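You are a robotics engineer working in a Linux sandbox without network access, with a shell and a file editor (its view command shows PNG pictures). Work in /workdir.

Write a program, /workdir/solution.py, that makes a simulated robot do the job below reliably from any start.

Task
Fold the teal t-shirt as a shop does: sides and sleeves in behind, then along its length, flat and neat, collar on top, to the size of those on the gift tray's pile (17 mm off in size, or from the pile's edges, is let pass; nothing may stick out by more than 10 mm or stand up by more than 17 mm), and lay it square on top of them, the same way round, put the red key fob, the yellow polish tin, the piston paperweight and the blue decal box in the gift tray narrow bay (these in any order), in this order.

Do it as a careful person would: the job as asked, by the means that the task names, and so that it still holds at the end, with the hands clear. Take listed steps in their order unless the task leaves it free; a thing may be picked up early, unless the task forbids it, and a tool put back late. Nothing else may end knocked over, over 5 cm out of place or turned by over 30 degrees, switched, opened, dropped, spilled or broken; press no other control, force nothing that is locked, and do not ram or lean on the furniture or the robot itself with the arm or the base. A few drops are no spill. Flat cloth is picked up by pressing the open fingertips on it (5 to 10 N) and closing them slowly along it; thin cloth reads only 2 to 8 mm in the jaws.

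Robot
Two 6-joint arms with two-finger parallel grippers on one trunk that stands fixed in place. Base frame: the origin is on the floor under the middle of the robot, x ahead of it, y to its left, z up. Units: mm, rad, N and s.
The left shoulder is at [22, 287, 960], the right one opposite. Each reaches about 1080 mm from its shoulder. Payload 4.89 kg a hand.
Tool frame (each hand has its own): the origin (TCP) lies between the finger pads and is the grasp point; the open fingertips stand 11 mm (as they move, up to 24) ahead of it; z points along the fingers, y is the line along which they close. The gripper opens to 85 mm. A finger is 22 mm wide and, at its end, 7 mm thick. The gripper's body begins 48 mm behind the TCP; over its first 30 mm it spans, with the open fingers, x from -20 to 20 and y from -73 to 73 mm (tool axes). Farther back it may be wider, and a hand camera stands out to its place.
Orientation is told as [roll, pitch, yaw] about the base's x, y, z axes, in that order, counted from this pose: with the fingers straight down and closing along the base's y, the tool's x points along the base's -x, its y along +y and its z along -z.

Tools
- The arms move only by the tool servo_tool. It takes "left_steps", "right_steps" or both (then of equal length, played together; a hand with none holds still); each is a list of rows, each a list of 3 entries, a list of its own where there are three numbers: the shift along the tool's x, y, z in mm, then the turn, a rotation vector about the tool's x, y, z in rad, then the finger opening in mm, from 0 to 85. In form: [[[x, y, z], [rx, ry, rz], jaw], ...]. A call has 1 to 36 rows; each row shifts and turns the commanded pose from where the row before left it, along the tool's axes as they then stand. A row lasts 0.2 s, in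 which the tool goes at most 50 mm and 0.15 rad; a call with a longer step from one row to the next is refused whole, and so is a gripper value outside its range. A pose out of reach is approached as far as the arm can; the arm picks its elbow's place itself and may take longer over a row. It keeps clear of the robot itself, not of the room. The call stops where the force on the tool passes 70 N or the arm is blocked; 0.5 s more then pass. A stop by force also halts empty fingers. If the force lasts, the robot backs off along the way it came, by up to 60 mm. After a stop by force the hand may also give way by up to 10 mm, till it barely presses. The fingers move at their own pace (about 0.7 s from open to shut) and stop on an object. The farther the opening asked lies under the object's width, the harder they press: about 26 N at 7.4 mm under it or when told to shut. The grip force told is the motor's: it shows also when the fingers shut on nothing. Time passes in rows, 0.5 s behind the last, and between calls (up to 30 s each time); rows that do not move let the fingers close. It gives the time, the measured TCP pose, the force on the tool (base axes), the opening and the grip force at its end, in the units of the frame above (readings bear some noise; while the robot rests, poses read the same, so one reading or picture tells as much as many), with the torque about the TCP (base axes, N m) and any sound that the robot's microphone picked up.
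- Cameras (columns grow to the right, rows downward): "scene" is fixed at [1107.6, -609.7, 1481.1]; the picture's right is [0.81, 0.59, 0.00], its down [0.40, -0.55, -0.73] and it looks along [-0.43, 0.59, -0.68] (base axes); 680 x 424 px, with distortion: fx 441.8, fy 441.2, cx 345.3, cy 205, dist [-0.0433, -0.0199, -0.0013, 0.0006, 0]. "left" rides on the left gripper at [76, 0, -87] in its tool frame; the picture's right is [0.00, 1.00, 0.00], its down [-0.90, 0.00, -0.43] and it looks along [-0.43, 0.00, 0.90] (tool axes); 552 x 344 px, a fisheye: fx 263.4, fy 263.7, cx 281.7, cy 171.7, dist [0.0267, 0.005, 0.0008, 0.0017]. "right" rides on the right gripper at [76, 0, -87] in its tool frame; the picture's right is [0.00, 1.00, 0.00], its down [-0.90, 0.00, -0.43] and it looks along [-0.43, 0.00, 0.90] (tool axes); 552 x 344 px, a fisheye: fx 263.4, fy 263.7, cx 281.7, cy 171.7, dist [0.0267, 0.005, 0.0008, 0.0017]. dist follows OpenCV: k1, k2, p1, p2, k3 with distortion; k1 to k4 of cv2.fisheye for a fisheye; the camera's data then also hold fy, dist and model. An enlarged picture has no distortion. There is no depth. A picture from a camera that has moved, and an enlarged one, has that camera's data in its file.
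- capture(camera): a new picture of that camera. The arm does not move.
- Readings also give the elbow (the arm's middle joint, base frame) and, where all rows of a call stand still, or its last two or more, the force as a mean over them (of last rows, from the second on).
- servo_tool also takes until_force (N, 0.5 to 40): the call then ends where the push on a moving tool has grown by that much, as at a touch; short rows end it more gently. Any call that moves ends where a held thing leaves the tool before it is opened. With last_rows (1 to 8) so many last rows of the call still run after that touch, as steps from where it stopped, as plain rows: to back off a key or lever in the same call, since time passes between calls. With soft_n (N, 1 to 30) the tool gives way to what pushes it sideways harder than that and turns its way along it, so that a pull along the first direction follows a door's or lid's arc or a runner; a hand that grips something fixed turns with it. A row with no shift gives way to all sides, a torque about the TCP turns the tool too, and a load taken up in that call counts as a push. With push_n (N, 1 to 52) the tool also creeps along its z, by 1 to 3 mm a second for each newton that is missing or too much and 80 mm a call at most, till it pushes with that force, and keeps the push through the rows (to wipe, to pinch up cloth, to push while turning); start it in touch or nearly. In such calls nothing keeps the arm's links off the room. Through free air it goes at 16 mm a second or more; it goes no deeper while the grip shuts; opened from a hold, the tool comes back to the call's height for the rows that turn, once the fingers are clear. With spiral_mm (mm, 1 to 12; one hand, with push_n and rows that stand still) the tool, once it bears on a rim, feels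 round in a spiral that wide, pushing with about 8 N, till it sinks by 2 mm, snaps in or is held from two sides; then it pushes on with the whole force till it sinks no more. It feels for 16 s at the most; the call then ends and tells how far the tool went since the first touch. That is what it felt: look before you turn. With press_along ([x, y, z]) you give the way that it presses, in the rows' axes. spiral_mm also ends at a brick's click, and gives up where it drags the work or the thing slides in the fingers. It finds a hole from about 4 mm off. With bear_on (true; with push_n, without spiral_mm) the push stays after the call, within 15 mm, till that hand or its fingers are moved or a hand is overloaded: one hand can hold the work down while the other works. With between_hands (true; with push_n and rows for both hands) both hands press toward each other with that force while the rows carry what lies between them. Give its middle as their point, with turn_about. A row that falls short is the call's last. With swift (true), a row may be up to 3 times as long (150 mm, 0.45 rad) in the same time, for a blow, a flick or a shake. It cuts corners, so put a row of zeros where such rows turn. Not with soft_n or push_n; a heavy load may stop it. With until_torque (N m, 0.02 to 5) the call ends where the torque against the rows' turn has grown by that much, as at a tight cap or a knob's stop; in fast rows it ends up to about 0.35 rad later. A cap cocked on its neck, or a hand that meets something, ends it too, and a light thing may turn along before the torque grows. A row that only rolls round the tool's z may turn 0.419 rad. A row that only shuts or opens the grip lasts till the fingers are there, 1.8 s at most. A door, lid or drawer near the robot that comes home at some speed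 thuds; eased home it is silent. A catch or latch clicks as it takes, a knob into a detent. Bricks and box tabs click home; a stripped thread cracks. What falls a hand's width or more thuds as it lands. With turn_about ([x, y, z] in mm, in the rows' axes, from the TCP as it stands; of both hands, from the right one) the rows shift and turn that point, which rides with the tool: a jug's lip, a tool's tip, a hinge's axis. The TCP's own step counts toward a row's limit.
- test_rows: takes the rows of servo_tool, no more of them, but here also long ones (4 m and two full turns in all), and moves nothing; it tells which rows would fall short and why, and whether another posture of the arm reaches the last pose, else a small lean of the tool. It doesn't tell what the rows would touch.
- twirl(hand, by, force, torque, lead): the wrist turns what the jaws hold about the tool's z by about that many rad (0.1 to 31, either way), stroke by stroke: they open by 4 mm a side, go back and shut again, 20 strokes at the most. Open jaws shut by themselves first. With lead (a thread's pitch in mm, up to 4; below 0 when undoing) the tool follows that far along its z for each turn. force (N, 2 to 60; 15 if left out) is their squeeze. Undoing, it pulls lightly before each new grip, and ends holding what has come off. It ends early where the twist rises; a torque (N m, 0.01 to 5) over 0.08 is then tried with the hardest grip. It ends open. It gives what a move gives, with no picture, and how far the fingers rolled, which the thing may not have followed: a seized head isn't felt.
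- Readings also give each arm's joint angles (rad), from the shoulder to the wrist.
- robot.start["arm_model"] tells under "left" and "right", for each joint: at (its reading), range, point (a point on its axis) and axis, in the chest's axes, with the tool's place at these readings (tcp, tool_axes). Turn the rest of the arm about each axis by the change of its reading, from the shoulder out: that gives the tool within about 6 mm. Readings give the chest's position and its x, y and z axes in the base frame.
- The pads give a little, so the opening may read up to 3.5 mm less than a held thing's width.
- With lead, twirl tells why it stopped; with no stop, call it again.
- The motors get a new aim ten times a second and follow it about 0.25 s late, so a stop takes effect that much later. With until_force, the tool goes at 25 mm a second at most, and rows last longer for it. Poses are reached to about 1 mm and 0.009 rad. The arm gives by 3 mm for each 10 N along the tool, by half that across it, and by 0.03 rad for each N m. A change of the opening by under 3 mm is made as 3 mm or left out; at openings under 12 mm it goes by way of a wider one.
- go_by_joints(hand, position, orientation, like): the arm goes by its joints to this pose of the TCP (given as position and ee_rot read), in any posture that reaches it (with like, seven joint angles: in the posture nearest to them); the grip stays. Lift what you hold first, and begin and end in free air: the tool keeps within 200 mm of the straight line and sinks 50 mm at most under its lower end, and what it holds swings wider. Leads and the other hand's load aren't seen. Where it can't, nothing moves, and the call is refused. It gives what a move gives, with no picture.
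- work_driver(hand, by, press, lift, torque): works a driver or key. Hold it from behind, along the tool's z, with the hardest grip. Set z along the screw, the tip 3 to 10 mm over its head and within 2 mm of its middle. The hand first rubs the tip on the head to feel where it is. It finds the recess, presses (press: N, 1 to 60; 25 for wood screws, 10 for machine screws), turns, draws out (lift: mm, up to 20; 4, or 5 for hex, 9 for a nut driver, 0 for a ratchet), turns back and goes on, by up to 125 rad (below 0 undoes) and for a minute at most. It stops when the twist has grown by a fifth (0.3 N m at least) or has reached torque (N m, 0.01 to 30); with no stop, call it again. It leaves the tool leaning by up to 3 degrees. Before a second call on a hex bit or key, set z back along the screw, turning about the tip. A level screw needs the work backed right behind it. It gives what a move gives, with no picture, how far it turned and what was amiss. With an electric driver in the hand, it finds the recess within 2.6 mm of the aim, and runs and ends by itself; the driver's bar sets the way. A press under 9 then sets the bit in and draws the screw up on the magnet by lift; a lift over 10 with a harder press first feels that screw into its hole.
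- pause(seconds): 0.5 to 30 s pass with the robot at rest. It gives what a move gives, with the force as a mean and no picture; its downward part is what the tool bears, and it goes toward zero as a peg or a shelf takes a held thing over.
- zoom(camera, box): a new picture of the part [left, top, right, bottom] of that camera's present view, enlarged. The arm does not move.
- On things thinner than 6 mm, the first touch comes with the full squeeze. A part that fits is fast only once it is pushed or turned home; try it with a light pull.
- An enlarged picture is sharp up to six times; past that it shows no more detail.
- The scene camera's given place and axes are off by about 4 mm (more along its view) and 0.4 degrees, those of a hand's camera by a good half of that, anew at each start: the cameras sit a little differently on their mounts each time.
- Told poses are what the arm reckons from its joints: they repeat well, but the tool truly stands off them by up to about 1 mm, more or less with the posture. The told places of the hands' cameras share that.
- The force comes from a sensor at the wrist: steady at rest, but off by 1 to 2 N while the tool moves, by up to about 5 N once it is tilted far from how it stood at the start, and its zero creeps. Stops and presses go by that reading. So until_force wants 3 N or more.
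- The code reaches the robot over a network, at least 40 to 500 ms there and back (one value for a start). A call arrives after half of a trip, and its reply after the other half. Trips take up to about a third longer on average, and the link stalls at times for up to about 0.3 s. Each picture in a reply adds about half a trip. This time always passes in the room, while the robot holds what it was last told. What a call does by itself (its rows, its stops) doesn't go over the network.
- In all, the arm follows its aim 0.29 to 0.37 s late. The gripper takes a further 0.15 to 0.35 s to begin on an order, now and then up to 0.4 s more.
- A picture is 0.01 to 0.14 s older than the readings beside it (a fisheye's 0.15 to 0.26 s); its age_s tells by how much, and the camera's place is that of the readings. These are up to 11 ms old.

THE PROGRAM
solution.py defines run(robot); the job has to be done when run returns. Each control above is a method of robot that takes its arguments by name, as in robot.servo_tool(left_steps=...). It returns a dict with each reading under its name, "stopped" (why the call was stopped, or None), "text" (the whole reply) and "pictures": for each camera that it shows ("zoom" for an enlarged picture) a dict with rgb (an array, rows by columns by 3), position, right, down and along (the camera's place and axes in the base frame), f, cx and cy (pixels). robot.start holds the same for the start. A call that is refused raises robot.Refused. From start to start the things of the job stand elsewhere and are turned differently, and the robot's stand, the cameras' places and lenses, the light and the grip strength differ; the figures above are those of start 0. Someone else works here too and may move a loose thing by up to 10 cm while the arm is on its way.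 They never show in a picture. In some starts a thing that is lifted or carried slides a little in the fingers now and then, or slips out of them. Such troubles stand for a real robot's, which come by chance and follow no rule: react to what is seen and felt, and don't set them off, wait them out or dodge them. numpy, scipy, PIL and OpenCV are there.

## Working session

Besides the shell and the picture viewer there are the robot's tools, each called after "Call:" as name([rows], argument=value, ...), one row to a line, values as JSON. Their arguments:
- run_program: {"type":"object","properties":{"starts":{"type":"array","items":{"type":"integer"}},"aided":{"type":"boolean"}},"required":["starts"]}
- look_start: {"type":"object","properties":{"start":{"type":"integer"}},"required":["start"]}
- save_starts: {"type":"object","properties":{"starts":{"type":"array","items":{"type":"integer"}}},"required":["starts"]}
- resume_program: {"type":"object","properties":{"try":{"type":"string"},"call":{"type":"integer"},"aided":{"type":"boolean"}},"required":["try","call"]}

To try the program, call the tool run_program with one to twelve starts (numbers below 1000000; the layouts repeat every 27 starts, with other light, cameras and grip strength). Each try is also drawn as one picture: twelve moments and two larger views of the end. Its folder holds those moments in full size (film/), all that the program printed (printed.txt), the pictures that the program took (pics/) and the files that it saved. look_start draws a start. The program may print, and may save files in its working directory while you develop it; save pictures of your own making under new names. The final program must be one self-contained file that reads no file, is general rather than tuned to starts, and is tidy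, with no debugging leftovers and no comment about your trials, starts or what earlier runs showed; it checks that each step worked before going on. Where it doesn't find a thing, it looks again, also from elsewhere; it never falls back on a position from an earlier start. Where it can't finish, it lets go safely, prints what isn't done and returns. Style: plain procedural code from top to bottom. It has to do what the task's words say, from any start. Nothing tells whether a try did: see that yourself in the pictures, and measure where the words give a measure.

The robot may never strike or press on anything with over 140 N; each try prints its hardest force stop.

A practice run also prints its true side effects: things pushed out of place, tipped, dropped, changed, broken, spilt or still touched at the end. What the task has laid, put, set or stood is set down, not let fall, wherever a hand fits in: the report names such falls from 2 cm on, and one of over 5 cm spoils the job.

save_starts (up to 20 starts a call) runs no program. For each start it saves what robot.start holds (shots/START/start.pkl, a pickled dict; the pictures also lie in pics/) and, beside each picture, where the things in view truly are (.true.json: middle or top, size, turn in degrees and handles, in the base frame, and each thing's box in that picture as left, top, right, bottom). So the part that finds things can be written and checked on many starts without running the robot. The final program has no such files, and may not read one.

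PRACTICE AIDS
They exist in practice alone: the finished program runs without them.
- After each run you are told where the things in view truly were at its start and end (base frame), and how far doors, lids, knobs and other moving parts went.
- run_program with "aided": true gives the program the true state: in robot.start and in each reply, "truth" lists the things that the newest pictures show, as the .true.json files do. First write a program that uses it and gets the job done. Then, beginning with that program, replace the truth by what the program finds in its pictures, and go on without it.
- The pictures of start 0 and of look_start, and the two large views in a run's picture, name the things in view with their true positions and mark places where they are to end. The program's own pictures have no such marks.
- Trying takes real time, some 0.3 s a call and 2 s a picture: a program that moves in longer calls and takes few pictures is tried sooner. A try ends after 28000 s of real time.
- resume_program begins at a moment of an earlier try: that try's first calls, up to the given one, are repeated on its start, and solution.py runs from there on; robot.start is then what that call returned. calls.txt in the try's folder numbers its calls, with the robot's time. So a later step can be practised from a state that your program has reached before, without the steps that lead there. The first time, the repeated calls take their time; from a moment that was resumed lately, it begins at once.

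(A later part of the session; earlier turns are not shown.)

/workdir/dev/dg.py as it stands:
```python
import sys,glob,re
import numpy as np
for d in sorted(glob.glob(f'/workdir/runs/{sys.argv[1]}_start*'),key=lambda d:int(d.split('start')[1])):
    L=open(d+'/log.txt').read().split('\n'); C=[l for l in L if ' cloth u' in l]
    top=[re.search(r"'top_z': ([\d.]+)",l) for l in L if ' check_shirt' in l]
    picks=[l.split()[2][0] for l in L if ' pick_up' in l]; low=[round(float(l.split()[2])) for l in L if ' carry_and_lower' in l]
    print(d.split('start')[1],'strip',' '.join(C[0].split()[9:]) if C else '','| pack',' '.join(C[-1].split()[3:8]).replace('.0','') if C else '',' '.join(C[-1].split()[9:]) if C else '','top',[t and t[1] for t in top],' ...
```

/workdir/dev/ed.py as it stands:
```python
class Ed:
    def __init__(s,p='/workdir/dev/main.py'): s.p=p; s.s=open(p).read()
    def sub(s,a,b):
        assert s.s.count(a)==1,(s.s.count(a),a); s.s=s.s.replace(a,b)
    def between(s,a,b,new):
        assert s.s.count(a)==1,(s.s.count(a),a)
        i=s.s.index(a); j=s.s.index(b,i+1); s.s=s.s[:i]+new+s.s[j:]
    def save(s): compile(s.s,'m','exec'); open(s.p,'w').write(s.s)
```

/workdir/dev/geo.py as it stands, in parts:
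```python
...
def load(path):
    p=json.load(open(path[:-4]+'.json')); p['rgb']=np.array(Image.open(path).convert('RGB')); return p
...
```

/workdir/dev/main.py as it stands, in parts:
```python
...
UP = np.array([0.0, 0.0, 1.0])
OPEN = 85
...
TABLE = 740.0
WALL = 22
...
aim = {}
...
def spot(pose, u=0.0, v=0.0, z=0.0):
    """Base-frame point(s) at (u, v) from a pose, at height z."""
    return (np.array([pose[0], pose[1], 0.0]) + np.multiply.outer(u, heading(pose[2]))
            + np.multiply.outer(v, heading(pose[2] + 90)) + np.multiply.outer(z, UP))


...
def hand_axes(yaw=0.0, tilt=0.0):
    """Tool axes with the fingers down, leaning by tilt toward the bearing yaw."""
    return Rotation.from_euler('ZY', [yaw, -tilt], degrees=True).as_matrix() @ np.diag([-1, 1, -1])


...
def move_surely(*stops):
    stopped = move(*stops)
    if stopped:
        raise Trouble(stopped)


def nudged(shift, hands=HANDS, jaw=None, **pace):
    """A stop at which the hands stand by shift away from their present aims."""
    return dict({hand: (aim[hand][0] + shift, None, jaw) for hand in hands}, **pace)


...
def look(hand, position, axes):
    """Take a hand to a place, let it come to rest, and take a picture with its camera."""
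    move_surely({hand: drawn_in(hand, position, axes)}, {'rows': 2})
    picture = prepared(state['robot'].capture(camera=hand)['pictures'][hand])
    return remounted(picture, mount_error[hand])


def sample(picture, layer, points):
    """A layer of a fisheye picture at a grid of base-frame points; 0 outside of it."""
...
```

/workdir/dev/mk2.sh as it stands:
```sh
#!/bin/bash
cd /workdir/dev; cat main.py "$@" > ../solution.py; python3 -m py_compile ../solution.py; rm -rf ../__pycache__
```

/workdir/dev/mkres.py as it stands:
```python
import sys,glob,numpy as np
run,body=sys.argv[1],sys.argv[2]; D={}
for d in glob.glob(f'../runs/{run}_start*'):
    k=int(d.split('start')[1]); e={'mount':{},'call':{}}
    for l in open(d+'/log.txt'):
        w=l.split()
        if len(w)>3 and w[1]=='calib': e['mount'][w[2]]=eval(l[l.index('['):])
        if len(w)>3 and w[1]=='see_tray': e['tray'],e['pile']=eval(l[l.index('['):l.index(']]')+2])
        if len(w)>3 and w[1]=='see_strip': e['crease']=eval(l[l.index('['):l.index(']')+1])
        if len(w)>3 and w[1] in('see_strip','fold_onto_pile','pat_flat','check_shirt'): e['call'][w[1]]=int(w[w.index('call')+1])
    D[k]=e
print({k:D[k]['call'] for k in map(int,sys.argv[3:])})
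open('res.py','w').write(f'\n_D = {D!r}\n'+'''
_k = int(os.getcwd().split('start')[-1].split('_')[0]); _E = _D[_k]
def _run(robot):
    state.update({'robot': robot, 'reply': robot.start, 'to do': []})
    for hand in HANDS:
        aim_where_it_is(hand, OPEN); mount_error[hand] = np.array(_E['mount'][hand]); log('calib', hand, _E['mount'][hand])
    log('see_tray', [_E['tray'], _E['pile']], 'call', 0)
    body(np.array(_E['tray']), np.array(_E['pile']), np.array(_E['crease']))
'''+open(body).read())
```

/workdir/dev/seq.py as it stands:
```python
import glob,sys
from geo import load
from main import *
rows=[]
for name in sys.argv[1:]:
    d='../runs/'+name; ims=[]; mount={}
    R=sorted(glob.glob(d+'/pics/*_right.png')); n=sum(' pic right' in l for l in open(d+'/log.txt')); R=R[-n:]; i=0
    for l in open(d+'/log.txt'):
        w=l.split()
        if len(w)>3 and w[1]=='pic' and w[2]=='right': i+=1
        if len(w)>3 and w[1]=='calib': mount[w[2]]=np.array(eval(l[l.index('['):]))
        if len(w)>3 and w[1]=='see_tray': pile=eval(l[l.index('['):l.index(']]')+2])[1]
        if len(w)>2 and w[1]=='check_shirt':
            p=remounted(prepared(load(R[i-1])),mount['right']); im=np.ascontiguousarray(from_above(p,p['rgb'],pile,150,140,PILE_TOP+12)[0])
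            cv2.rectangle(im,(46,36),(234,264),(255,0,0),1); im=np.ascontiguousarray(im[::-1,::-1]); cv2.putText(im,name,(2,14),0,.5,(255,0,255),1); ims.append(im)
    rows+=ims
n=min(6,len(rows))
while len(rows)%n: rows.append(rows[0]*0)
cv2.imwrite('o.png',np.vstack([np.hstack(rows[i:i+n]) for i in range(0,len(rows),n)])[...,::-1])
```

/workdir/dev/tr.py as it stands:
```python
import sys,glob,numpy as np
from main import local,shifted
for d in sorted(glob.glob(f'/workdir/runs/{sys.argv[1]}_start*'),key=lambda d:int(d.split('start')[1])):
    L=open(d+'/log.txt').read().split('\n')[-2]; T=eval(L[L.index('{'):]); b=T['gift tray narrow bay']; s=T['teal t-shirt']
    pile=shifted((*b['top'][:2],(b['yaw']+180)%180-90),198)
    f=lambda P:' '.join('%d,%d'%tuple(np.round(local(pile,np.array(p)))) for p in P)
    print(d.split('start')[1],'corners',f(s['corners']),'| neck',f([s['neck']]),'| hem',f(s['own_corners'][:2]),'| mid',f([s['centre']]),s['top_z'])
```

```bash
cd /workdir/dev; cat > /tmp/e.py <<'E'
from ed import Ed
e=Ed()
e.sub("z = aim['right'][0][2] + max([WALL, *passed]) + (13 if plan['flat'] else 25)","z = aim['right'][0][2] + max([WALL + 4, *passed]) + (9 if plan['flat'] else 20)")
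e.save()
E
PYTHONPATH=. python3 /tmp/e.py; cat side.py; cat > b2.py <<'E'
def body(tray, pile, crease):
    import pickle
    out = []
    axes = hand_axes(pile[2] + 90, 84)
    move_surely({'right': (spot(pile, -100, -150, TABLE + 260), hand_axes(100, 0), OPEN)})
    move_surely({'right': (spot(pile, -100, -150, TABLE + 260), hand_axes(0, 0), OPEN)})
    for u in (0,):
        axes = hand_axes(pile[2] + 90, 50)
        move_surely({'right': (spot(pile, u, -200, TABLE + 160), axes, OPEN)})
        p = look('right', spot(pile, u, -175, TABLE + 62), axes)
        out.append({k: v for k, v in p.items() if k not in ('colour', 'clear')})
    move_surely(nudged(UP * 100, ['right']))
    pickle.dump((out, pile), open('side.pkl', 'wb'))
E
python3 mkres.py 026 b2.py 51 72 35; ./mk2.sh wrap.py res.py; python3 - <<'E'
from main import *
a=hand_axes(90,50); print(a@np.array([76,0,-87]), a@np.array([-.43,0,.9]))
E
```

```text
import sys,glob
from geo import *; from lay import layout
# side.py run idxlist starts : orthographic-like resample on the vertical plane through the pile centre
run=sys.argv[1]; idx=list(map(int,sys.argv[2].split(','))); rows=[]
for s in sys.argv[3:]:
    o,a,B,ty,E=layout(int(s)%27); e=np.array([np.cos(np.radians(ty)),np.sin(np.radians(ty))]); n=np.array([-e[1],e[0]]); c=B+198*e; row=[]
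    for i in idx:
        pic=load(sorted(glob.glob(f'../runs/{run}_start{s}/pics/*_right.png'))[i]); al=np.array(pic['along'][:2]); ax,c0=(n,c-70*e) if abs(al@e)>.7 else (e,c-40*n)
        U,Z=np.meshgrid(np.arange(-140,140,.5),np.arange(830,735,-.5)); P=np.stack([c0[0]+U*ax[0],c0[1]+U*ax[1],Z],-1); uv=project(pic,P).astype(np.float32)
        im=cv2.remap(pic['rgb'],uv[...,0],uv[...,1],cv2.INTER_CUBIC); im=(255*(im/255.)**0.6).astype(np.uint8)
        for z in (765,785,805): im[(830-z)*2,::6]=(255,0,0)
        cv2.putText(im,s,(3,14),0,.5,(255,0,0),2); row.append(im)
    rows.append(np.hstack(row))
Image.fromarray(np.vstack(rows)).save('o.png')
{51: {'see_strip': 39, 'fold_onto_pile': 48, 'pat_flat': 51, 'check_shirt': 62}, 72: {'see_strip': 39, 'fold_onto_pile': 48, 'pat_flat': 51, 'check_shirt': 57}, 35: {'see_strip': 39, 'fold_onto_pile': 48, 'pat_flat': 51, 'check_shirt': 53}}
[-1.74860126e-14 -1.15497725e+02 -2.29685563e+00] [ 1.21569421e-16  9.65838671e-01 -2.49109738e-01]
```

Call:
resume_program(try="026_start51", call=62, aided=true)

```text
start 51: the program ran to its end; ended at 201 s after 7 calls; force stops 0; side effects: none; picture: runs/028_start51/film.png
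truly, at the start (base frame, mm): teal t-shirt middle [874.0, 437.0, 742.0], its own corners (two of the hem, then the upper outer ends) [[619.0, 564.0, 742.0], [672.0, 235.0, 742.0], [1028.0, 207.0, 743.0], [946.0, 705.0, 743.0]], the middle of its top edge [1074.0, 470.0, 742.0], 100% lying open; red key fob middle [873.0, -290.0, 748.0], turned 59.0 degrees; gift tray narrow bay top [674.0, -37.0, 744.0], turned -93.0 degrees; yellow polish tin middle [746.0, -271.0, 751.0], turned -61.0 degrees; piston paperweight middle [643.0, -357.0, 759.0], turned -24.0 degrees; blue decal box middle [815.0, -372.0, 750.0], turned 86.0 degrees; gift tray middle [829.0, -47.0, 751.0], turned -93.0 degrees; folded teal t-shirt middle [872.0, -48.0, 754.0], turned -94.0 degrees
truly, at the end (base frame, mm): teal t-shirt middle [857.0, -47.0, 776.0], its own corners (two of the hem, then the upper outer ends) [[939.0, -30.0, 775.0], [949.0, -90.0, 771.0], [926.0, -18.0, 779.0], [915.0, -59.0, 770.0]], the middle of its top edge [972.0, -59.0, 766.0], 29% lying open; red key fob middle [873.0, -290.0, 748.0], turned 59.0 degrees; gift tray narrow bay top [674.0, -37.0, 744.0], turned -93.0 degrees; yellow polish tin middle [746.0, -271.0, 751.0], turned -61.0 degrees; piston paperweight middle [643.0, -357.0, 759.0], turned -24.0 degrees; blue decal box middle [815.0, -372.0, 750.0], turned 86.0 degrees; folded teal t-shirt middle [870.0, -44.0, 754.0], turned -92.0 degrees; gift tray middle [829.0, -47.0, 751.0], turned -93.0 degrees
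```

```bash
cd /workdir/dev; python3 - <<'E'
import pickle,glob
from main import *
out,pile=pickle.load(open(sorted(glob.glob('../runs/028*/side.pkl'))[-1],'rb')); p=out[0]
U,Z=np.meshgrid(np.arange(-140,140,.25),np.arange(825,740,-.25))
im=np.ascontiguousarray(sample(p,p['rgb'],spot(pile,U,U*0-20,Z))); im=(255*(im/255.)**.6).astype(np.uint8)
for z in (765,775,785,795,805): im[(825-z)*4,::8]=(255,0,0); cv2.putText(im,str(z),(0,(825-z)*4),0,.4,(255,0,0))
raw=np.pad(p['rgb'],((0,0),(0,im.shape[1]-552),(0,0)))
cv2.imwrite('o.png',np.vstack([im,raw])[...,::-1])
E
```

```text
(no output)
```

View /workdir/dev/o.png

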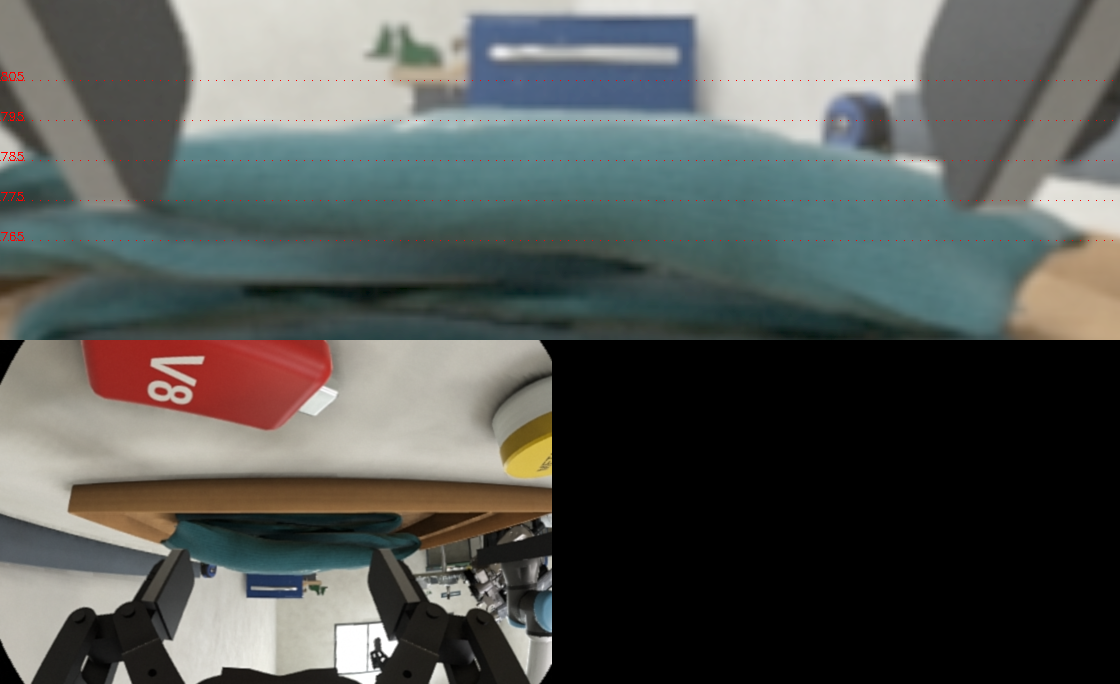

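```bash
cd /workdir/dev; ./mk2.sh wrap.py; cp main.py main_029.py
```

```text
(no output)
```

Call:
run_program(starts=[1001,1003,1005,1007,1009,1011,1013,1015,1017,1019,1021,1025], aided=true)

```text
start 1001: the program ran to its end; ended at 332 s after 129 calls; force stops 0; side effects: none; picture: runs/029_start1001/film.png
truly, at the start (base frame, mm): teal t-shirt middle [887.0, 430.0, 742.0], its own corners (two of the hem, then the upper outer ends) [[693.0, 640.0, 742.0], [627.0, 313.0, 742.0], [950.0, 160.0, 743.0], [1049.0, 655.0, 743.0]], the middle of its top edge [1086.0, 390.0, 742.0], 100% lying open; red key fob middle [734.0, -309.0, 748.0], turned 5.0 degrees; gift tray narrow bay top [743.0, -96.0, 744.0], turned -93.0 degrees; yellow polish tin middle [647.0, -306.0, 751.0], turned -4.0 degrees; piston paperweight middle [724.0, -394.0, 759.0], turned -79.0 degrees; blue decal box middle [879.0, -382.0, 750.0], turned 39.0 degrees
truly, at the end (base frame, mm): teal t-shirt middle [933.0, -105.0, 776.0], its own corners (two of the hem, then the upper outer ends) [[1010.0, -90.0, 775.0], [1004.0, -123.0, 772.0], [977.0, -58.0, 784.0], [996.0, -121.0, 771.0]], the middle of its top edge [1052.0, -113.0, 766.0], 30% lying open; red key fob middle [742.0, -177.0, 752.0], turned -3.0 degrees; gift tray narrow bay top [745.0, -95.0, 744.0], turned -93.0 degrees; yellow polish tin middle [748.0, -59.0, 755.0], turned -17.0 degrees; piston paperweight middle [752.0, 5.0, 763.0], turned -112.0 degrees; blue decal box middle [743.0, -120.0, 754.0], turned 86.0 degrees

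start 1003: the program ran to its end; ended at 320 s after 119 calls; force stops 0; side effects: none; picture: runs/029_start1003/film.png
truly, at the start (base frame, mm): teal t-shirt middle [897.0, 429.0, 742.0], its own corners (two of the hem, then the upper outer ends) [[693.0, 628.0, 742.0], [644.0, 298.0, 742.0], [973.0, 162.0, 743.0], [1048.0, 661.0, 743.0]], the middle of its top edge [1098.0, 399.0, 742.0], 100% lying open; red key fob middle [860.0, -280.0, 748.0], turned -109.0 degrees; gift tray narrow bay top [764.0, -31.0, 744.0], turned -95.0 degrees; yellow polish tin middle [672.0, -264.0, 751.0], turned -3.0 degrees; piston paperweight middle [712.0, -329.0, 759.0], turned 176.0 degrees; blue decal box middle [698.0, -420.0, 750.0], turned -72.0 degrees
truly, at the end (base frame, mm): teal t-shirt middle [946.0, -45.0, 778.0], its own corners (two of the hem, then the upper outer ends) [[1025.0, -33.0, 773.0], [1030.0, -89.0, 769.0], [995.0, -18.0, 781.0], [993.0, -31.0, 773.0]], the middle of its top edge [1060.0, -68.0, 770.0], 27% lying open; red key fob middle [757.0, -119.0, 752.0], turned 175.0 degrees; gift tray narrow bay top [763.0, -31.0, 744.0], turned -95.0 degrees; yellow polish tin middle [764.0, 7.0, 755.0], turned -8.0 degrees; piston paperweight middle [771.0, 69.0, 763.0], turned 171.0 degrees; blue decal box middle [761.0, -55.0, 754.0], turned -95.0 degrees

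start 1005: the program ran to its end; ended at 350 s after 135 calls; force stops 0; side effects: none; picture: runs/029_start1005/film.png
truly, at the start (base frame, mm): teal t-shirt middle [877.0, 521.0, 742.0], its own corners (two of the hem, then the upper outer ends) [[643.0, 685.0, 742.0], [646.0, 352.0, 742.0], [993.0, 269.0, 743.0], [989.0, 774.0, 743.0]], the middle of its top edge [1079.0, 522.0, 742.0], 100% lying open; red key fob middle [926.0, -183.0, 748.0], turned 99.0 degrees; gift tray narrow bay top [763.0, 61.0, 744.0], turned -90.0 degrees; yellow polish tin middle [649.0, -153.0, 751.0], turned 140.0 degrees; piston paperweight middle [735.0, -177.0, 759.0], turned -135.0 degrees; blue decal box middle [853.0, -312.0, 750.0], turned -103.0 degrees
truly, at the end (base frame, mm): teal t-shirt middle [949.0, 62.0, 777.0], its own corners (two of the hem, then the upper outer ends) [[1032.0, 106.0, 775.0], [1040.0, 20.0, 770.0], [1000.0, 99.0, 785.0], [1006.0, 70.0, 770.0]], the middle of its top edge [1063.0, 40.0, 766.0], 28% lying open; red key fob middle [762.0, -29.0, 752.0], turned 180.0 degrees; gift tray narrow bay top [762.0, 61.0, 744.0], turned -90.0 degrees; yellow polish tin middle [762.0, 99.0, 755.0], turned 141.0 degrees; piston paperweight middle [765.0, 163.0, 763.0], turned -135.0 degrees; blue decal box middle [762.0, 37.0, 754.0], turned -90.0 degrees

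start 1007: the program ran to its end; ended at 244 s after 104 calls; force stops 0; side effects: none; picture: runs/029_start1007/film.png
truly, at the start (base frame, mm): teal t-shirt middle [889.0, 436.0, 742.0], its own corners (two of the hem, then the upper outer ends) [[675.0, 626.0, 742.0], [641.0, 295.0, 742.0], [976.0, 173.0, 743.0], [1029.0, 675.0, 743.0]], the middle of its top edge [1090.0, 415.0, 742.0], 100% lying open; red key fob middle [817.0, -199.0, 748.0], turned 2.0 degrees; gift tray narrow bay top [691.0, -1.0, 744.0], turned -90.0 degrees; yellow polish tin middle [691.0, -217.0, 751.0], turned -83.0 degrees; piston paperweight middle [715.0, -303.0, 759.0], turned -123.0 degrees; blue decal box middle [852.0, -286.0, 750.0], turned -167.0 degrees; gift tray middle [846.0, -1.0, 751.0], turned -90.0 degrees; folded teal t-shirt middle [889.0, 0.0, 754.0], turned -91.0 degrees
truly, at the end (base frame, mm): teal t-shirt middle [877.0, -1.0, 776.0], its own corners (two of the hem, then the upper outer ends) [[956.0, 14.0, 778.0], [966.0, -24.0, 771.0], [920.0, 47.0, 785.0], [929.0, -23.0, 770.0]], the middle of its top edge [991.0, 6.0, 766.0], 28% lying open; red key fob middle [691.0, -89.0, 752.0], turned 0.0 degrees; gift tray narrow bay top [691.0, -1.0, 744.0], turned -90.0 degrees; yellow polish tin middle [692.0, 30.0, 755.0], turned -82.0 degrees; piston paperweight middle [694.0, 98.0, 763.0], turned -123.0 degrees; blue decal box middle [690.0, -32.0, 754.0], turned -90.0 degrees

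start 1009: the program ran to its end; ended at 281 s after 114 calls; force stops 0; side effects: none; picture: runs/029_start1009/film.png
truly, at the start (base frame, mm): teal t-shirt middle [902.0, 322.0, 742.0], its own corners (two of the hem, then the upper outer ends) [[699.0, 522.0, 742.0], [648.0, 193.0, 742.0], [976.0, 55.0, 743.0], [1054.0, 553.0, 743.0]], the middle of its top edge [1103.0, 291.0, 742.0], 100% lying open; red key fob middle [759.0, -353.0, 748.0], turned -93.0 degrees; gift tray narrow bay top [723.0, -161.0, 744.0], turned -90.0 degrees; yellow polish tin middle [670.0, -371.0, 751.0], turned 95.0 degrees; piston paperweight middle [673.0, -484.0, 759.0], turned -177.0 degrees; blue decal box middle [841.0, -399.0, 750.0], turned 69.0 degrees; gift tray middle [878.0, -161.0, 751.0], turned -90.0 degrees; folded teal t-shirt middle [921.0, -160.0, 754.0], turned -91.0 degrees
truly, at the end (base frame, mm): teal t-shirt middle [913.0, -154.0, 776.0], its own corners (two of the hem, then the upper outer ends) [[995.0, -130.0, 776.0], [997.0, -172.0, 774.0], [967.0, -112.0, 786.0], [968.0, -173.0, 770.0]], the middle of its top edge [1028.0, -148.0, 766.0], 28% lying open; red key fob middle [724.0, -247.0, 752.0], turned 179.0 degrees; gift tray narrow bay top [724.0, -160.0, 744.0], turned -90.0 degrees; yellow polish tin middle [723.0, -121.0, 755.0], turned 96.0 degrees; piston paperweight middle [726.0, -58.0, 763.0], turned -177.0 degrees; blue decal box middle [723.0, -182.0, 754.0], turned 89.0 degrees

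start 1011: the program ran to its end; ended at 326 s after 119 calls; force stops 0; side effects: none; picture: runs/029_start1011/film.png
truly, at the start (base frame, mm): teal t-shirt middle [856.0, 358.0, 742.0], its own corners (two of the hem, then the upper outer ends) [[640.0, 544.0, 742.0], [611.0, 212.0, 742.0], [949.0, 97.0, 743.0], [992.0, 600.0, 743.0]], the middle of its top edge [1058.0, 341.0, 742.0], 100% lying open; red key fob middle [810.0, -321.0, 748.0], turned -69.0 degrees; gift tray narrow bay top [741.0, -123.0, 744.0], turned -85.0 degrees; yellow polish tin middle [676.0, -339.0, 751.0], turned 149.0 degrees; piston paperweight middle [687.0, -463.0, 759.0], turned -103.0 degrees; blue decal box middle [758.0, -429.0, 750.0], turned 93.0 degrees
truly, at the end (base frame, mm): teal t-shirt middle [926.0, -105.0, 776.0], its own corners (two of the hem, then the upper outer ends) [[1004.0, -61.0, 775.0], [1020.0, -134.0, 766.0], [978.0, -64.0, 783.0], [972.0, -96.0, 770.0]], the middle of its top edge [1041.0, -103.0, 766.0], 28% lying open; red key fob middle [747.0, -202.0, 752.0], turned 5.0 degrees; gift tray narrow bay top [741.0, -123.0, 744.0], turned -85.0 degrees; yellow polish tin middle [738.0, -83.0, 755.0], turned 154.0 degrees; piston paperweight middle [735.0, -20.0, 763.0], turned -97.0 degrees; blue decal box middle [743.0, -144.0, 754.0], turned 95.0 degrees

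start 1013: the program ran to its end; ended at 295 s after 109 calls; force stops 0; side effects: none; picture: runs/029_start1013/film.png
truly, at the start (base frame, mm): teal t-shirt middle [886.0, 397.0, 742.0], its own corners (two of the hem, then the upper outer ends) [[669.0, 583.0, 742.0], [640.0, 252.0, 742.0], [977.0, 136.0, 743.0], [1022.0, 638.0, 743.0]], the middle of its top edge [1087.0, 379.0, 742.0], 100% lying open; red key fob middle [822.0, -276.0, 748.0], turned -91.0 degrees; gift tray narrow bay top [695.0, -23.0, 744.0], turned -94.0 degrees; yellow polish tin middle [694.0, -374.0, 751.0], turned -166.0 degrees; piston paperweight middle [733.0, -293.0, 759.0], turned -141.0 degrees; blue decal box middle [827.0, -349.0, 750.0], turned 123.0 degrees; gift tray middle [850.0, -34.0, 751.0], turned -94.0 degrees; folded teal t-shirt middle [893.0, -35.0, 754.0], turned -94.0 degrees
truly, at the end (base frame, mm): teal t-shirt middle [878.0, -36.0, 777.0], its own corners (two of the hem, then the upper outer ends) [[966.0, -21.0, 772.0], [970.0, -86.0, 771.0], [925.0, 4.0, 785.0], [909.0, -42.0, 770.0]], the middle of its top edge [992.0, -56.0, 766.0], 29% lying open; red key fob middle [689.0, -108.0, 752.0], turned -4.0 degrees; gift tray narrow bay top [695.0, -23.0, 744.0], turned -94.0 degrees; yellow polish tin middle [699.0, 11.0, 755.0], turned -171.0 degrees; piston paperweight middle [703.0, 75.0, 763.0], turned -145.0 degrees; blue decal box middle [693.0, -50.0, 754.0], turned 86.0 degrees

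start 1015: the program ran to its end; ended at 268 s after 109 calls; force stops 0; side effects: none; picture: runs/029_start1015/film.png
truly, at the start (base frame, mm): teal t-shirt middle [871.0, 435.0, 742.0], its own corners (two of the hem, then the upper outer ends) [[615.0, 561.0, 742.0], [670.0, 232.0, 742.0], [1025.0, 205.0, 743.0], [943.0, 702.0, 743.0]], the middle of its top edge [1071.0, 468.0, 742.0], 100% lying open; red key fob middle [799.0, -249.0, 748.0], turned -98.0 degrees; gift tray narrow bay top [702.0, -63.0, 744.0], turned -83.0 degrees; yellow polish tin middle [691.0, -287.0, 751.0], turned 133.0 degrees; piston paperweight middle [762.0, -408.0, 759.0], turned -124.0 degrees; blue decal box middle [855.0, -330.0, 750.0], turned 113.0 degrees
truly, at the end (base frame, mm): teal t-shirt middle [887.0, -41.0, 776.0], its own corners (two of the hem, then the upper outer ends) [[969.0, -12.0, 776.0], [983.0, -53.0, 775.0], [932.0, 10.0, 779.0], [946.0, -40.0, 774.0]], the middle of its top edge [1002.0, -29.0, 766.0], 29% lying open; red key fob middle [714.0, -152.0, 752.0], turned -173.0 degrees; gift tray narrow bay top [702.0, -63.0, 744.0], turned -83.0 degrees; yellow polish tin middle [697.0, -26.0, 755.0], turned 140.0 degrees; piston paperweight middle [693.0, 37.0, 763.0], turned -117.0 degrees; blue decal box middle [705.0, -88.0, 754.0], turned 97.0 degrees

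start 1017: the program ran to its end; ended at 313 s after 123 calls; force stops 0; side effects: none; picture: runs/029_start1017/film.png
truly, at the start (base frame, mm): teal t-shirt middle [858.0, 367.0, 742.0], its own corners (two of the hem, then the upper outer ends) [[628.0, 536.0, 742.0], [623.0, 203.0, 742.0], [968.0, 113.0, 743.0], [976.0, 617.0, 743.0]], the middle of its top edge [1060.0, 364.0, 742.0], 100% lying open; red key fob middle [948.0, -339.0, 748.0], turned -95.0 degrees; gift tray narrow bay top [712.0, -104.0, 744.0], turned -87.0 degrees; yellow polish tin middle [746.0, -321.0, 751.0], turned 7.0 degrees; piston paperweight middle [688.0, -397.0, 759.0], turned 9.0 degrees; blue decal box middle [869.0, -437.0, 750.0], turned -157.0 degrees
truly, at the end (base frame, mm): teal t-shirt middle [899.0, -94.0, 776.0], its own corners (two of the hem, then the upper outer ends) [[977.0, -64.0, 779.0], [986.0, -109.0, 773.0], [949.0, -49.0, 780.0], [959.0, -91.0, 771.0]], the middle of its top edge [1015.0, -94.0, 766.0], 28% lying open; red key fob middle [717.0, -193.0, 752.0], turned -178.0 degrees; gift tray narrow bay top [712.0, -104.0, 744.0], turned -87.0 degrees; yellow polish tin middle [709.0, -66.0, 755.0], turned 10.0 degrees; piston paperweight middle [707.0, -3.0, 763.0], turned 12.0 degrees; blue decal box middle [713.0, -127.0, 754.0], turned -87.0 degrees

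start 1019: the program ran to its end; ended at 351 s after 127 calls; force stops 0; side effects: none; picture: runs/029_start1019/film.png
truly, at the start (base frame, mm): teal t-shirt middle [962.0, 443.0, 742.0], its own corners (two of the hem, then the upper outer ends) [[739.0, 621.0, 742.0], [722.0, 288.0, 742.0], [1064.0, 185.0, 743.0], [1089.0, 689.0, 743.0]], the middle of its top edge [1165.0, 432.0, 742.0], 100% lying open; red key fob middle [950.0, -273.0, 748.0], turned -138.0 degrees; gift tray narrow bay top [795.0, -64.0, 744.0], turned -84.0 degrees; yellow polish tin middle [837.0, -273.0, 751.0], turned -144.0 degrees; piston paperweight middle [747.0, -362.0, 759.0], turned 17.0 degrees; blue decal box middle [889.0, -363.0, 750.0], turned -3.0 degrees
truly, at the end (base frame, mm): teal t-shirt middle [976.0, -44.0, 777.0], its own corners (two of the hem, then the upper outer ends) [[1055.0, 20.0, 784.0], [1055.0, -60.0, 775.0], [1022.0, 6.0, 788.0], [1025.0, -63.0, 771.0]], the middle of its top edge [1090.0, -28.0, 766.0], 28% lying open; red key fob middle [803.0, -156.0, 752.0], turned -174.0 degrees; gift tray narrow bay top [792.0, -65.0, 744.0], turned -83.0 degrees; yellow polish tin middle [788.0, -29.0, 755.0], turned -138.0 degrees; piston paperweight middle [781.0, 36.0, 763.0], turned 23.0 degrees; blue decal box middle [796.0, -90.0, 754.0], turned -83.0 degrees

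start 1021: the program ran to its end; ended at 296 s after 123 calls; force stops 0; side effects: none; picture: runs/029_start1021/film.png
truly, at the start (base frame, mm): teal t-shirt middle [880.0, 408.0, 742.0], its own corners (two of the hem, then the upper outer ends) [[646.0, 571.0, 742.0], [651.0, 238.0, 742.0], [999.0, 158.0, 742.0], [991.0, 662.0, 743.0]], the middle of its top edge [1083.0, 411.0, 742.0], 100% lying open; red key fob middle [769.0, -286.0, 748.0], turned -58.0 degrees; gift tray narrow bay top [742.0, -48.0, 744.0], turned -97.0 degrees; yellow polish tin middle [675.0, -294.0, 751.0], turned 142.0 degrees; piston paperweight middle [670.0, -377.0, 759.0], turned 24.0 degrees; blue decal box middle [834.0, -358.0, 750.0], turned 99.0 degrees; gift tray middle [896.0, -67.0, 751.0], turned -97.0 degrees
truly, at the end (base frame, mm): teal t-shirt middle [924.0, -69.0, 777.0], its own corners (two of the hem, then the upper outer ends) [[1012.0, -58.0, 769.0], [988.0, -102.0, 778.0], [987.0, -33.0, 782.0], [985.0, -85.0, 772.0]], the middle of its top edge [1037.0, -76.0, 766.0], 27% lying open; red key fob middle [731.0, -126.0, 752.0], turned -8.0 degrees; gift tray narrow bay top [742.0, -47.0, 744.0], turned -97.0 degrees; yellow polish tin middle [747.0, -8.0, 755.0], turned 131.0 degrees; piston paperweight middle [755.0, 53.0, 763.0], turned 17.0 degrees; blue decal box middle [738.0, -70.0, 754.0], turned 83.0 degrees

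start 1025: the program ran to its end; ended at 310 s after 119 calls; force stops 0; side effects: none; picture: runs/029_start1025/film.png
truly, at the start (base frame, mm): teal t-shirt middle [900.0, 410.0, 742.0], its own corners (two of the hem, then the upper outer ends) [[635.0, 515.0, 742.0], [716.0, 192.0, 742.0], [1073.0, 193.0, 743.0], [950.0, 682.0, 743.0]], the middle of its top edge [1097.0, 459.0, 742.0], 100% lying open; red key fob middle [762.0, -237.0, 748.0], turned -84.0 degrees; gift tray narrow bay top [674.0, -48.0, 744.0], turned -90.0 degrees; yellow polish tin middle [677.0, -283.0, 751.0], turned -7.0 degrees; piston paperweight middle [790.0, -342.0, 759.0], turned 147.0 degrees; blue decal box middle [684.0, -367.0, 750.0], turned 90.0 degrees; gift tray middle [830.0, -49.0, 751.0], turned -90.0 degrees; folded teal t-shirt middle [872.0, -48.0, 754.0], turned -91.0 degrees
truly, at the end (base frame, mm): teal t-shirt middle [861.0, -47.0, 776.0], its own corners (two of the hem, then the upper outer ends) [[948.0, -10.0, 775.0], [937.0, -70.0, 777.0], [906.0, -3.0, 780.0], [917.0, -52.0, 770.0]], the middle of its top edge [979.0, -54.0, 767.0], 30% lying open; red key fob middle [675.0, -132.0, 752.0], turned -1.0 degrees; gift tray narrow bay top [674.0, -48.0, 744.0], turned -90.0 degrees; yellow polish tin middle [675.0, -12.0, 755.0], turned -16.0 degrees; piston paperweight middle [679.0, 52.0, 763.0], turned 147.0 degrees; blue decal box middle [675.0, -73.0, 754.0], turned 89.0 degrees
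```

```bash
cd /workdir/dev; python3 dg.py 029 | cut -c1-230; python3 tr.py 029; python3 seq.py $(cd ../runs; ls -d 029_*); python3 -c "
import cv2; a=cv2.imread('o.png'); cv2.imwrite('o.png',cv2.resize(a,None,fx=.75,fy=.75,interpolation=cv2.INTER_AREA))"
```

```text
1001 strip 180 181 183 185 183 180 178 171 | pack -118 115 v -94 93 177 181 181 185 186 188 186 184 top ['797.0', '797.0'] TFTTT [-1, -1, 0, 1] [] 
1003 strip 181 184 186 189 186 181 178 171 | pack -120 106 v -95 93 180 183 182 179 178 175 169 167 top ['798.0', '799.0'] TTTT [1, -1, -1, 1] [] 
1005 strip 68 187 187 187 183 180 177 173 | pack -120 114 v -97 93 179 180 182 185 187 187 187 180 top ['800.0', '800.0', '800.0', '800.0'] TTTFT [2, 0, -1, 6] [] 
1007 strip 173 174 177 179 177 176 172 165 | pack -117 111 v -93 91 175 175 177 179 183 183 181 181 top ['796.0'] TTTT [-1, 1, -1, 1] [] 
1009 strip 172 172 174 174 172 167 163 156 | pack -118 114 v -90 96 161 170 173 177 182 186 185 181 top ['793.0'] TTTT [1, 0, 0, -1] [] 
1011 strip 189 192 193 193 189 185 179 175 | pack -120 108 v -97 96 172 179 186 188 190 191 190 182 top ['794.0', '797.0', '795.0', '795.0'] TTTT [0, 2, 1, 1] [] 
1013 strip 183 185 189 190 187 183 179 174 | pack -122 106 v -96 94 174 188 186 184 184 183 179 175 top ['796.0', '799.0'] TTTT [1, 1, -1, 0] [] 
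1015 strip 180 181 183 185 182 178 176 170 | pack -119 110 v -96 89 170 177 182 183 185 185 181 177 top ['794.0', '794.0'] TTTT [0, 0, 1, 0] [] 
1017 strip 179 181 182 185 182 179 175 169 | pack -118 109 v -96 93 176 182 182 183 184 186 181 177 top ['796.0', '797.0', '797.0'] TTFTT [1, -1, 0, 1] [] 
1019 strip 124 179 176 175 172 169 168 164 | pack -121 109 v -97 91 157 172 179 181 184 189 188 183 top ['797.0', '797.0', '797.0', '797.0'] TTTT [1, 2, 2, 0] [] 
1021 strip 171 170 171 171 169 165 161 153 | pack -121 106 v -95 89 160 166 169 173 178 182 183 181 top ['795.0'] TFTTT [1, -1, -1, 1] [] 
1025 strip 185 186 187 187 182 179 178 176 | pack -118 111 v -96 96 182 185 186 185 186 188 189 185 top ['794.0', '799.0'] TTTTT [1, 33, 0, 0, 5] ['214 STOP 77 stopped in row 6 (right hand): the held thing left the too'] 
1001 corners 99,-98 101,92 -101,92 -106,-86 | neck 110,-2 | hem 66,19 62,-14 | mid -10,0 797.0
1003 corners 92,-86 101,68 -106,97 -108,-92 | neck 101,-11 | hem 63,21 73,-35 | mid -14,2 799.0
1005 corners -112,-85 97,-96 98,76 -109,91 | neck 103,-21 | hem 72,45 80,-41 | mid -11,1 800.0
1007 corners -106,-94 97,-90 95,93 -110,84 | neck 102,7 | hem 67,15 77,-23 | mid -12,0 796.0
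1009 corners 91,-95 104,87 -112,84 -114,-74 | neck 106,12 | hem 73,30 75,-12 | mid -9,6 793.0
1011 corners -104,-92 89,-97 100,76 -109,94 | neck 103,-6 | hem 69,39 79,-35 | mid -12,2 795.0
1013 corners 95,-89 97,84 -109,87 -115,-87 | neck 101,-12 | hem 72,21 81,-44 | mid -15,0 799.0
1015 corners -108,-93 93,-93 99,84 -112,90 | neck 104,-3 | hem 73,18 82,-24 | mid -12,-1 794.0
1017 corners -108,-93 91,-100 103,81 -107,86 | neck 105,-6 | hem 69,26 75,-19 | mid -11,0 797.0
1019 corners -106,-94 92,-97 95,85 -111,75 | neck 102,0 | hem 73,52 64,-27 | mid -13,-2 797.0
1021 corners 86,-99 100,79 -107,82 -111,-87 | neck 98,7 | hem 71,22 53,-25 | mid -15,0 795.0
1025 corners -109,-94 93,-99 97,89 -104,94 | neck 107,-6 | hem 76,38 65,-22 | mid -11,1 799.0
```

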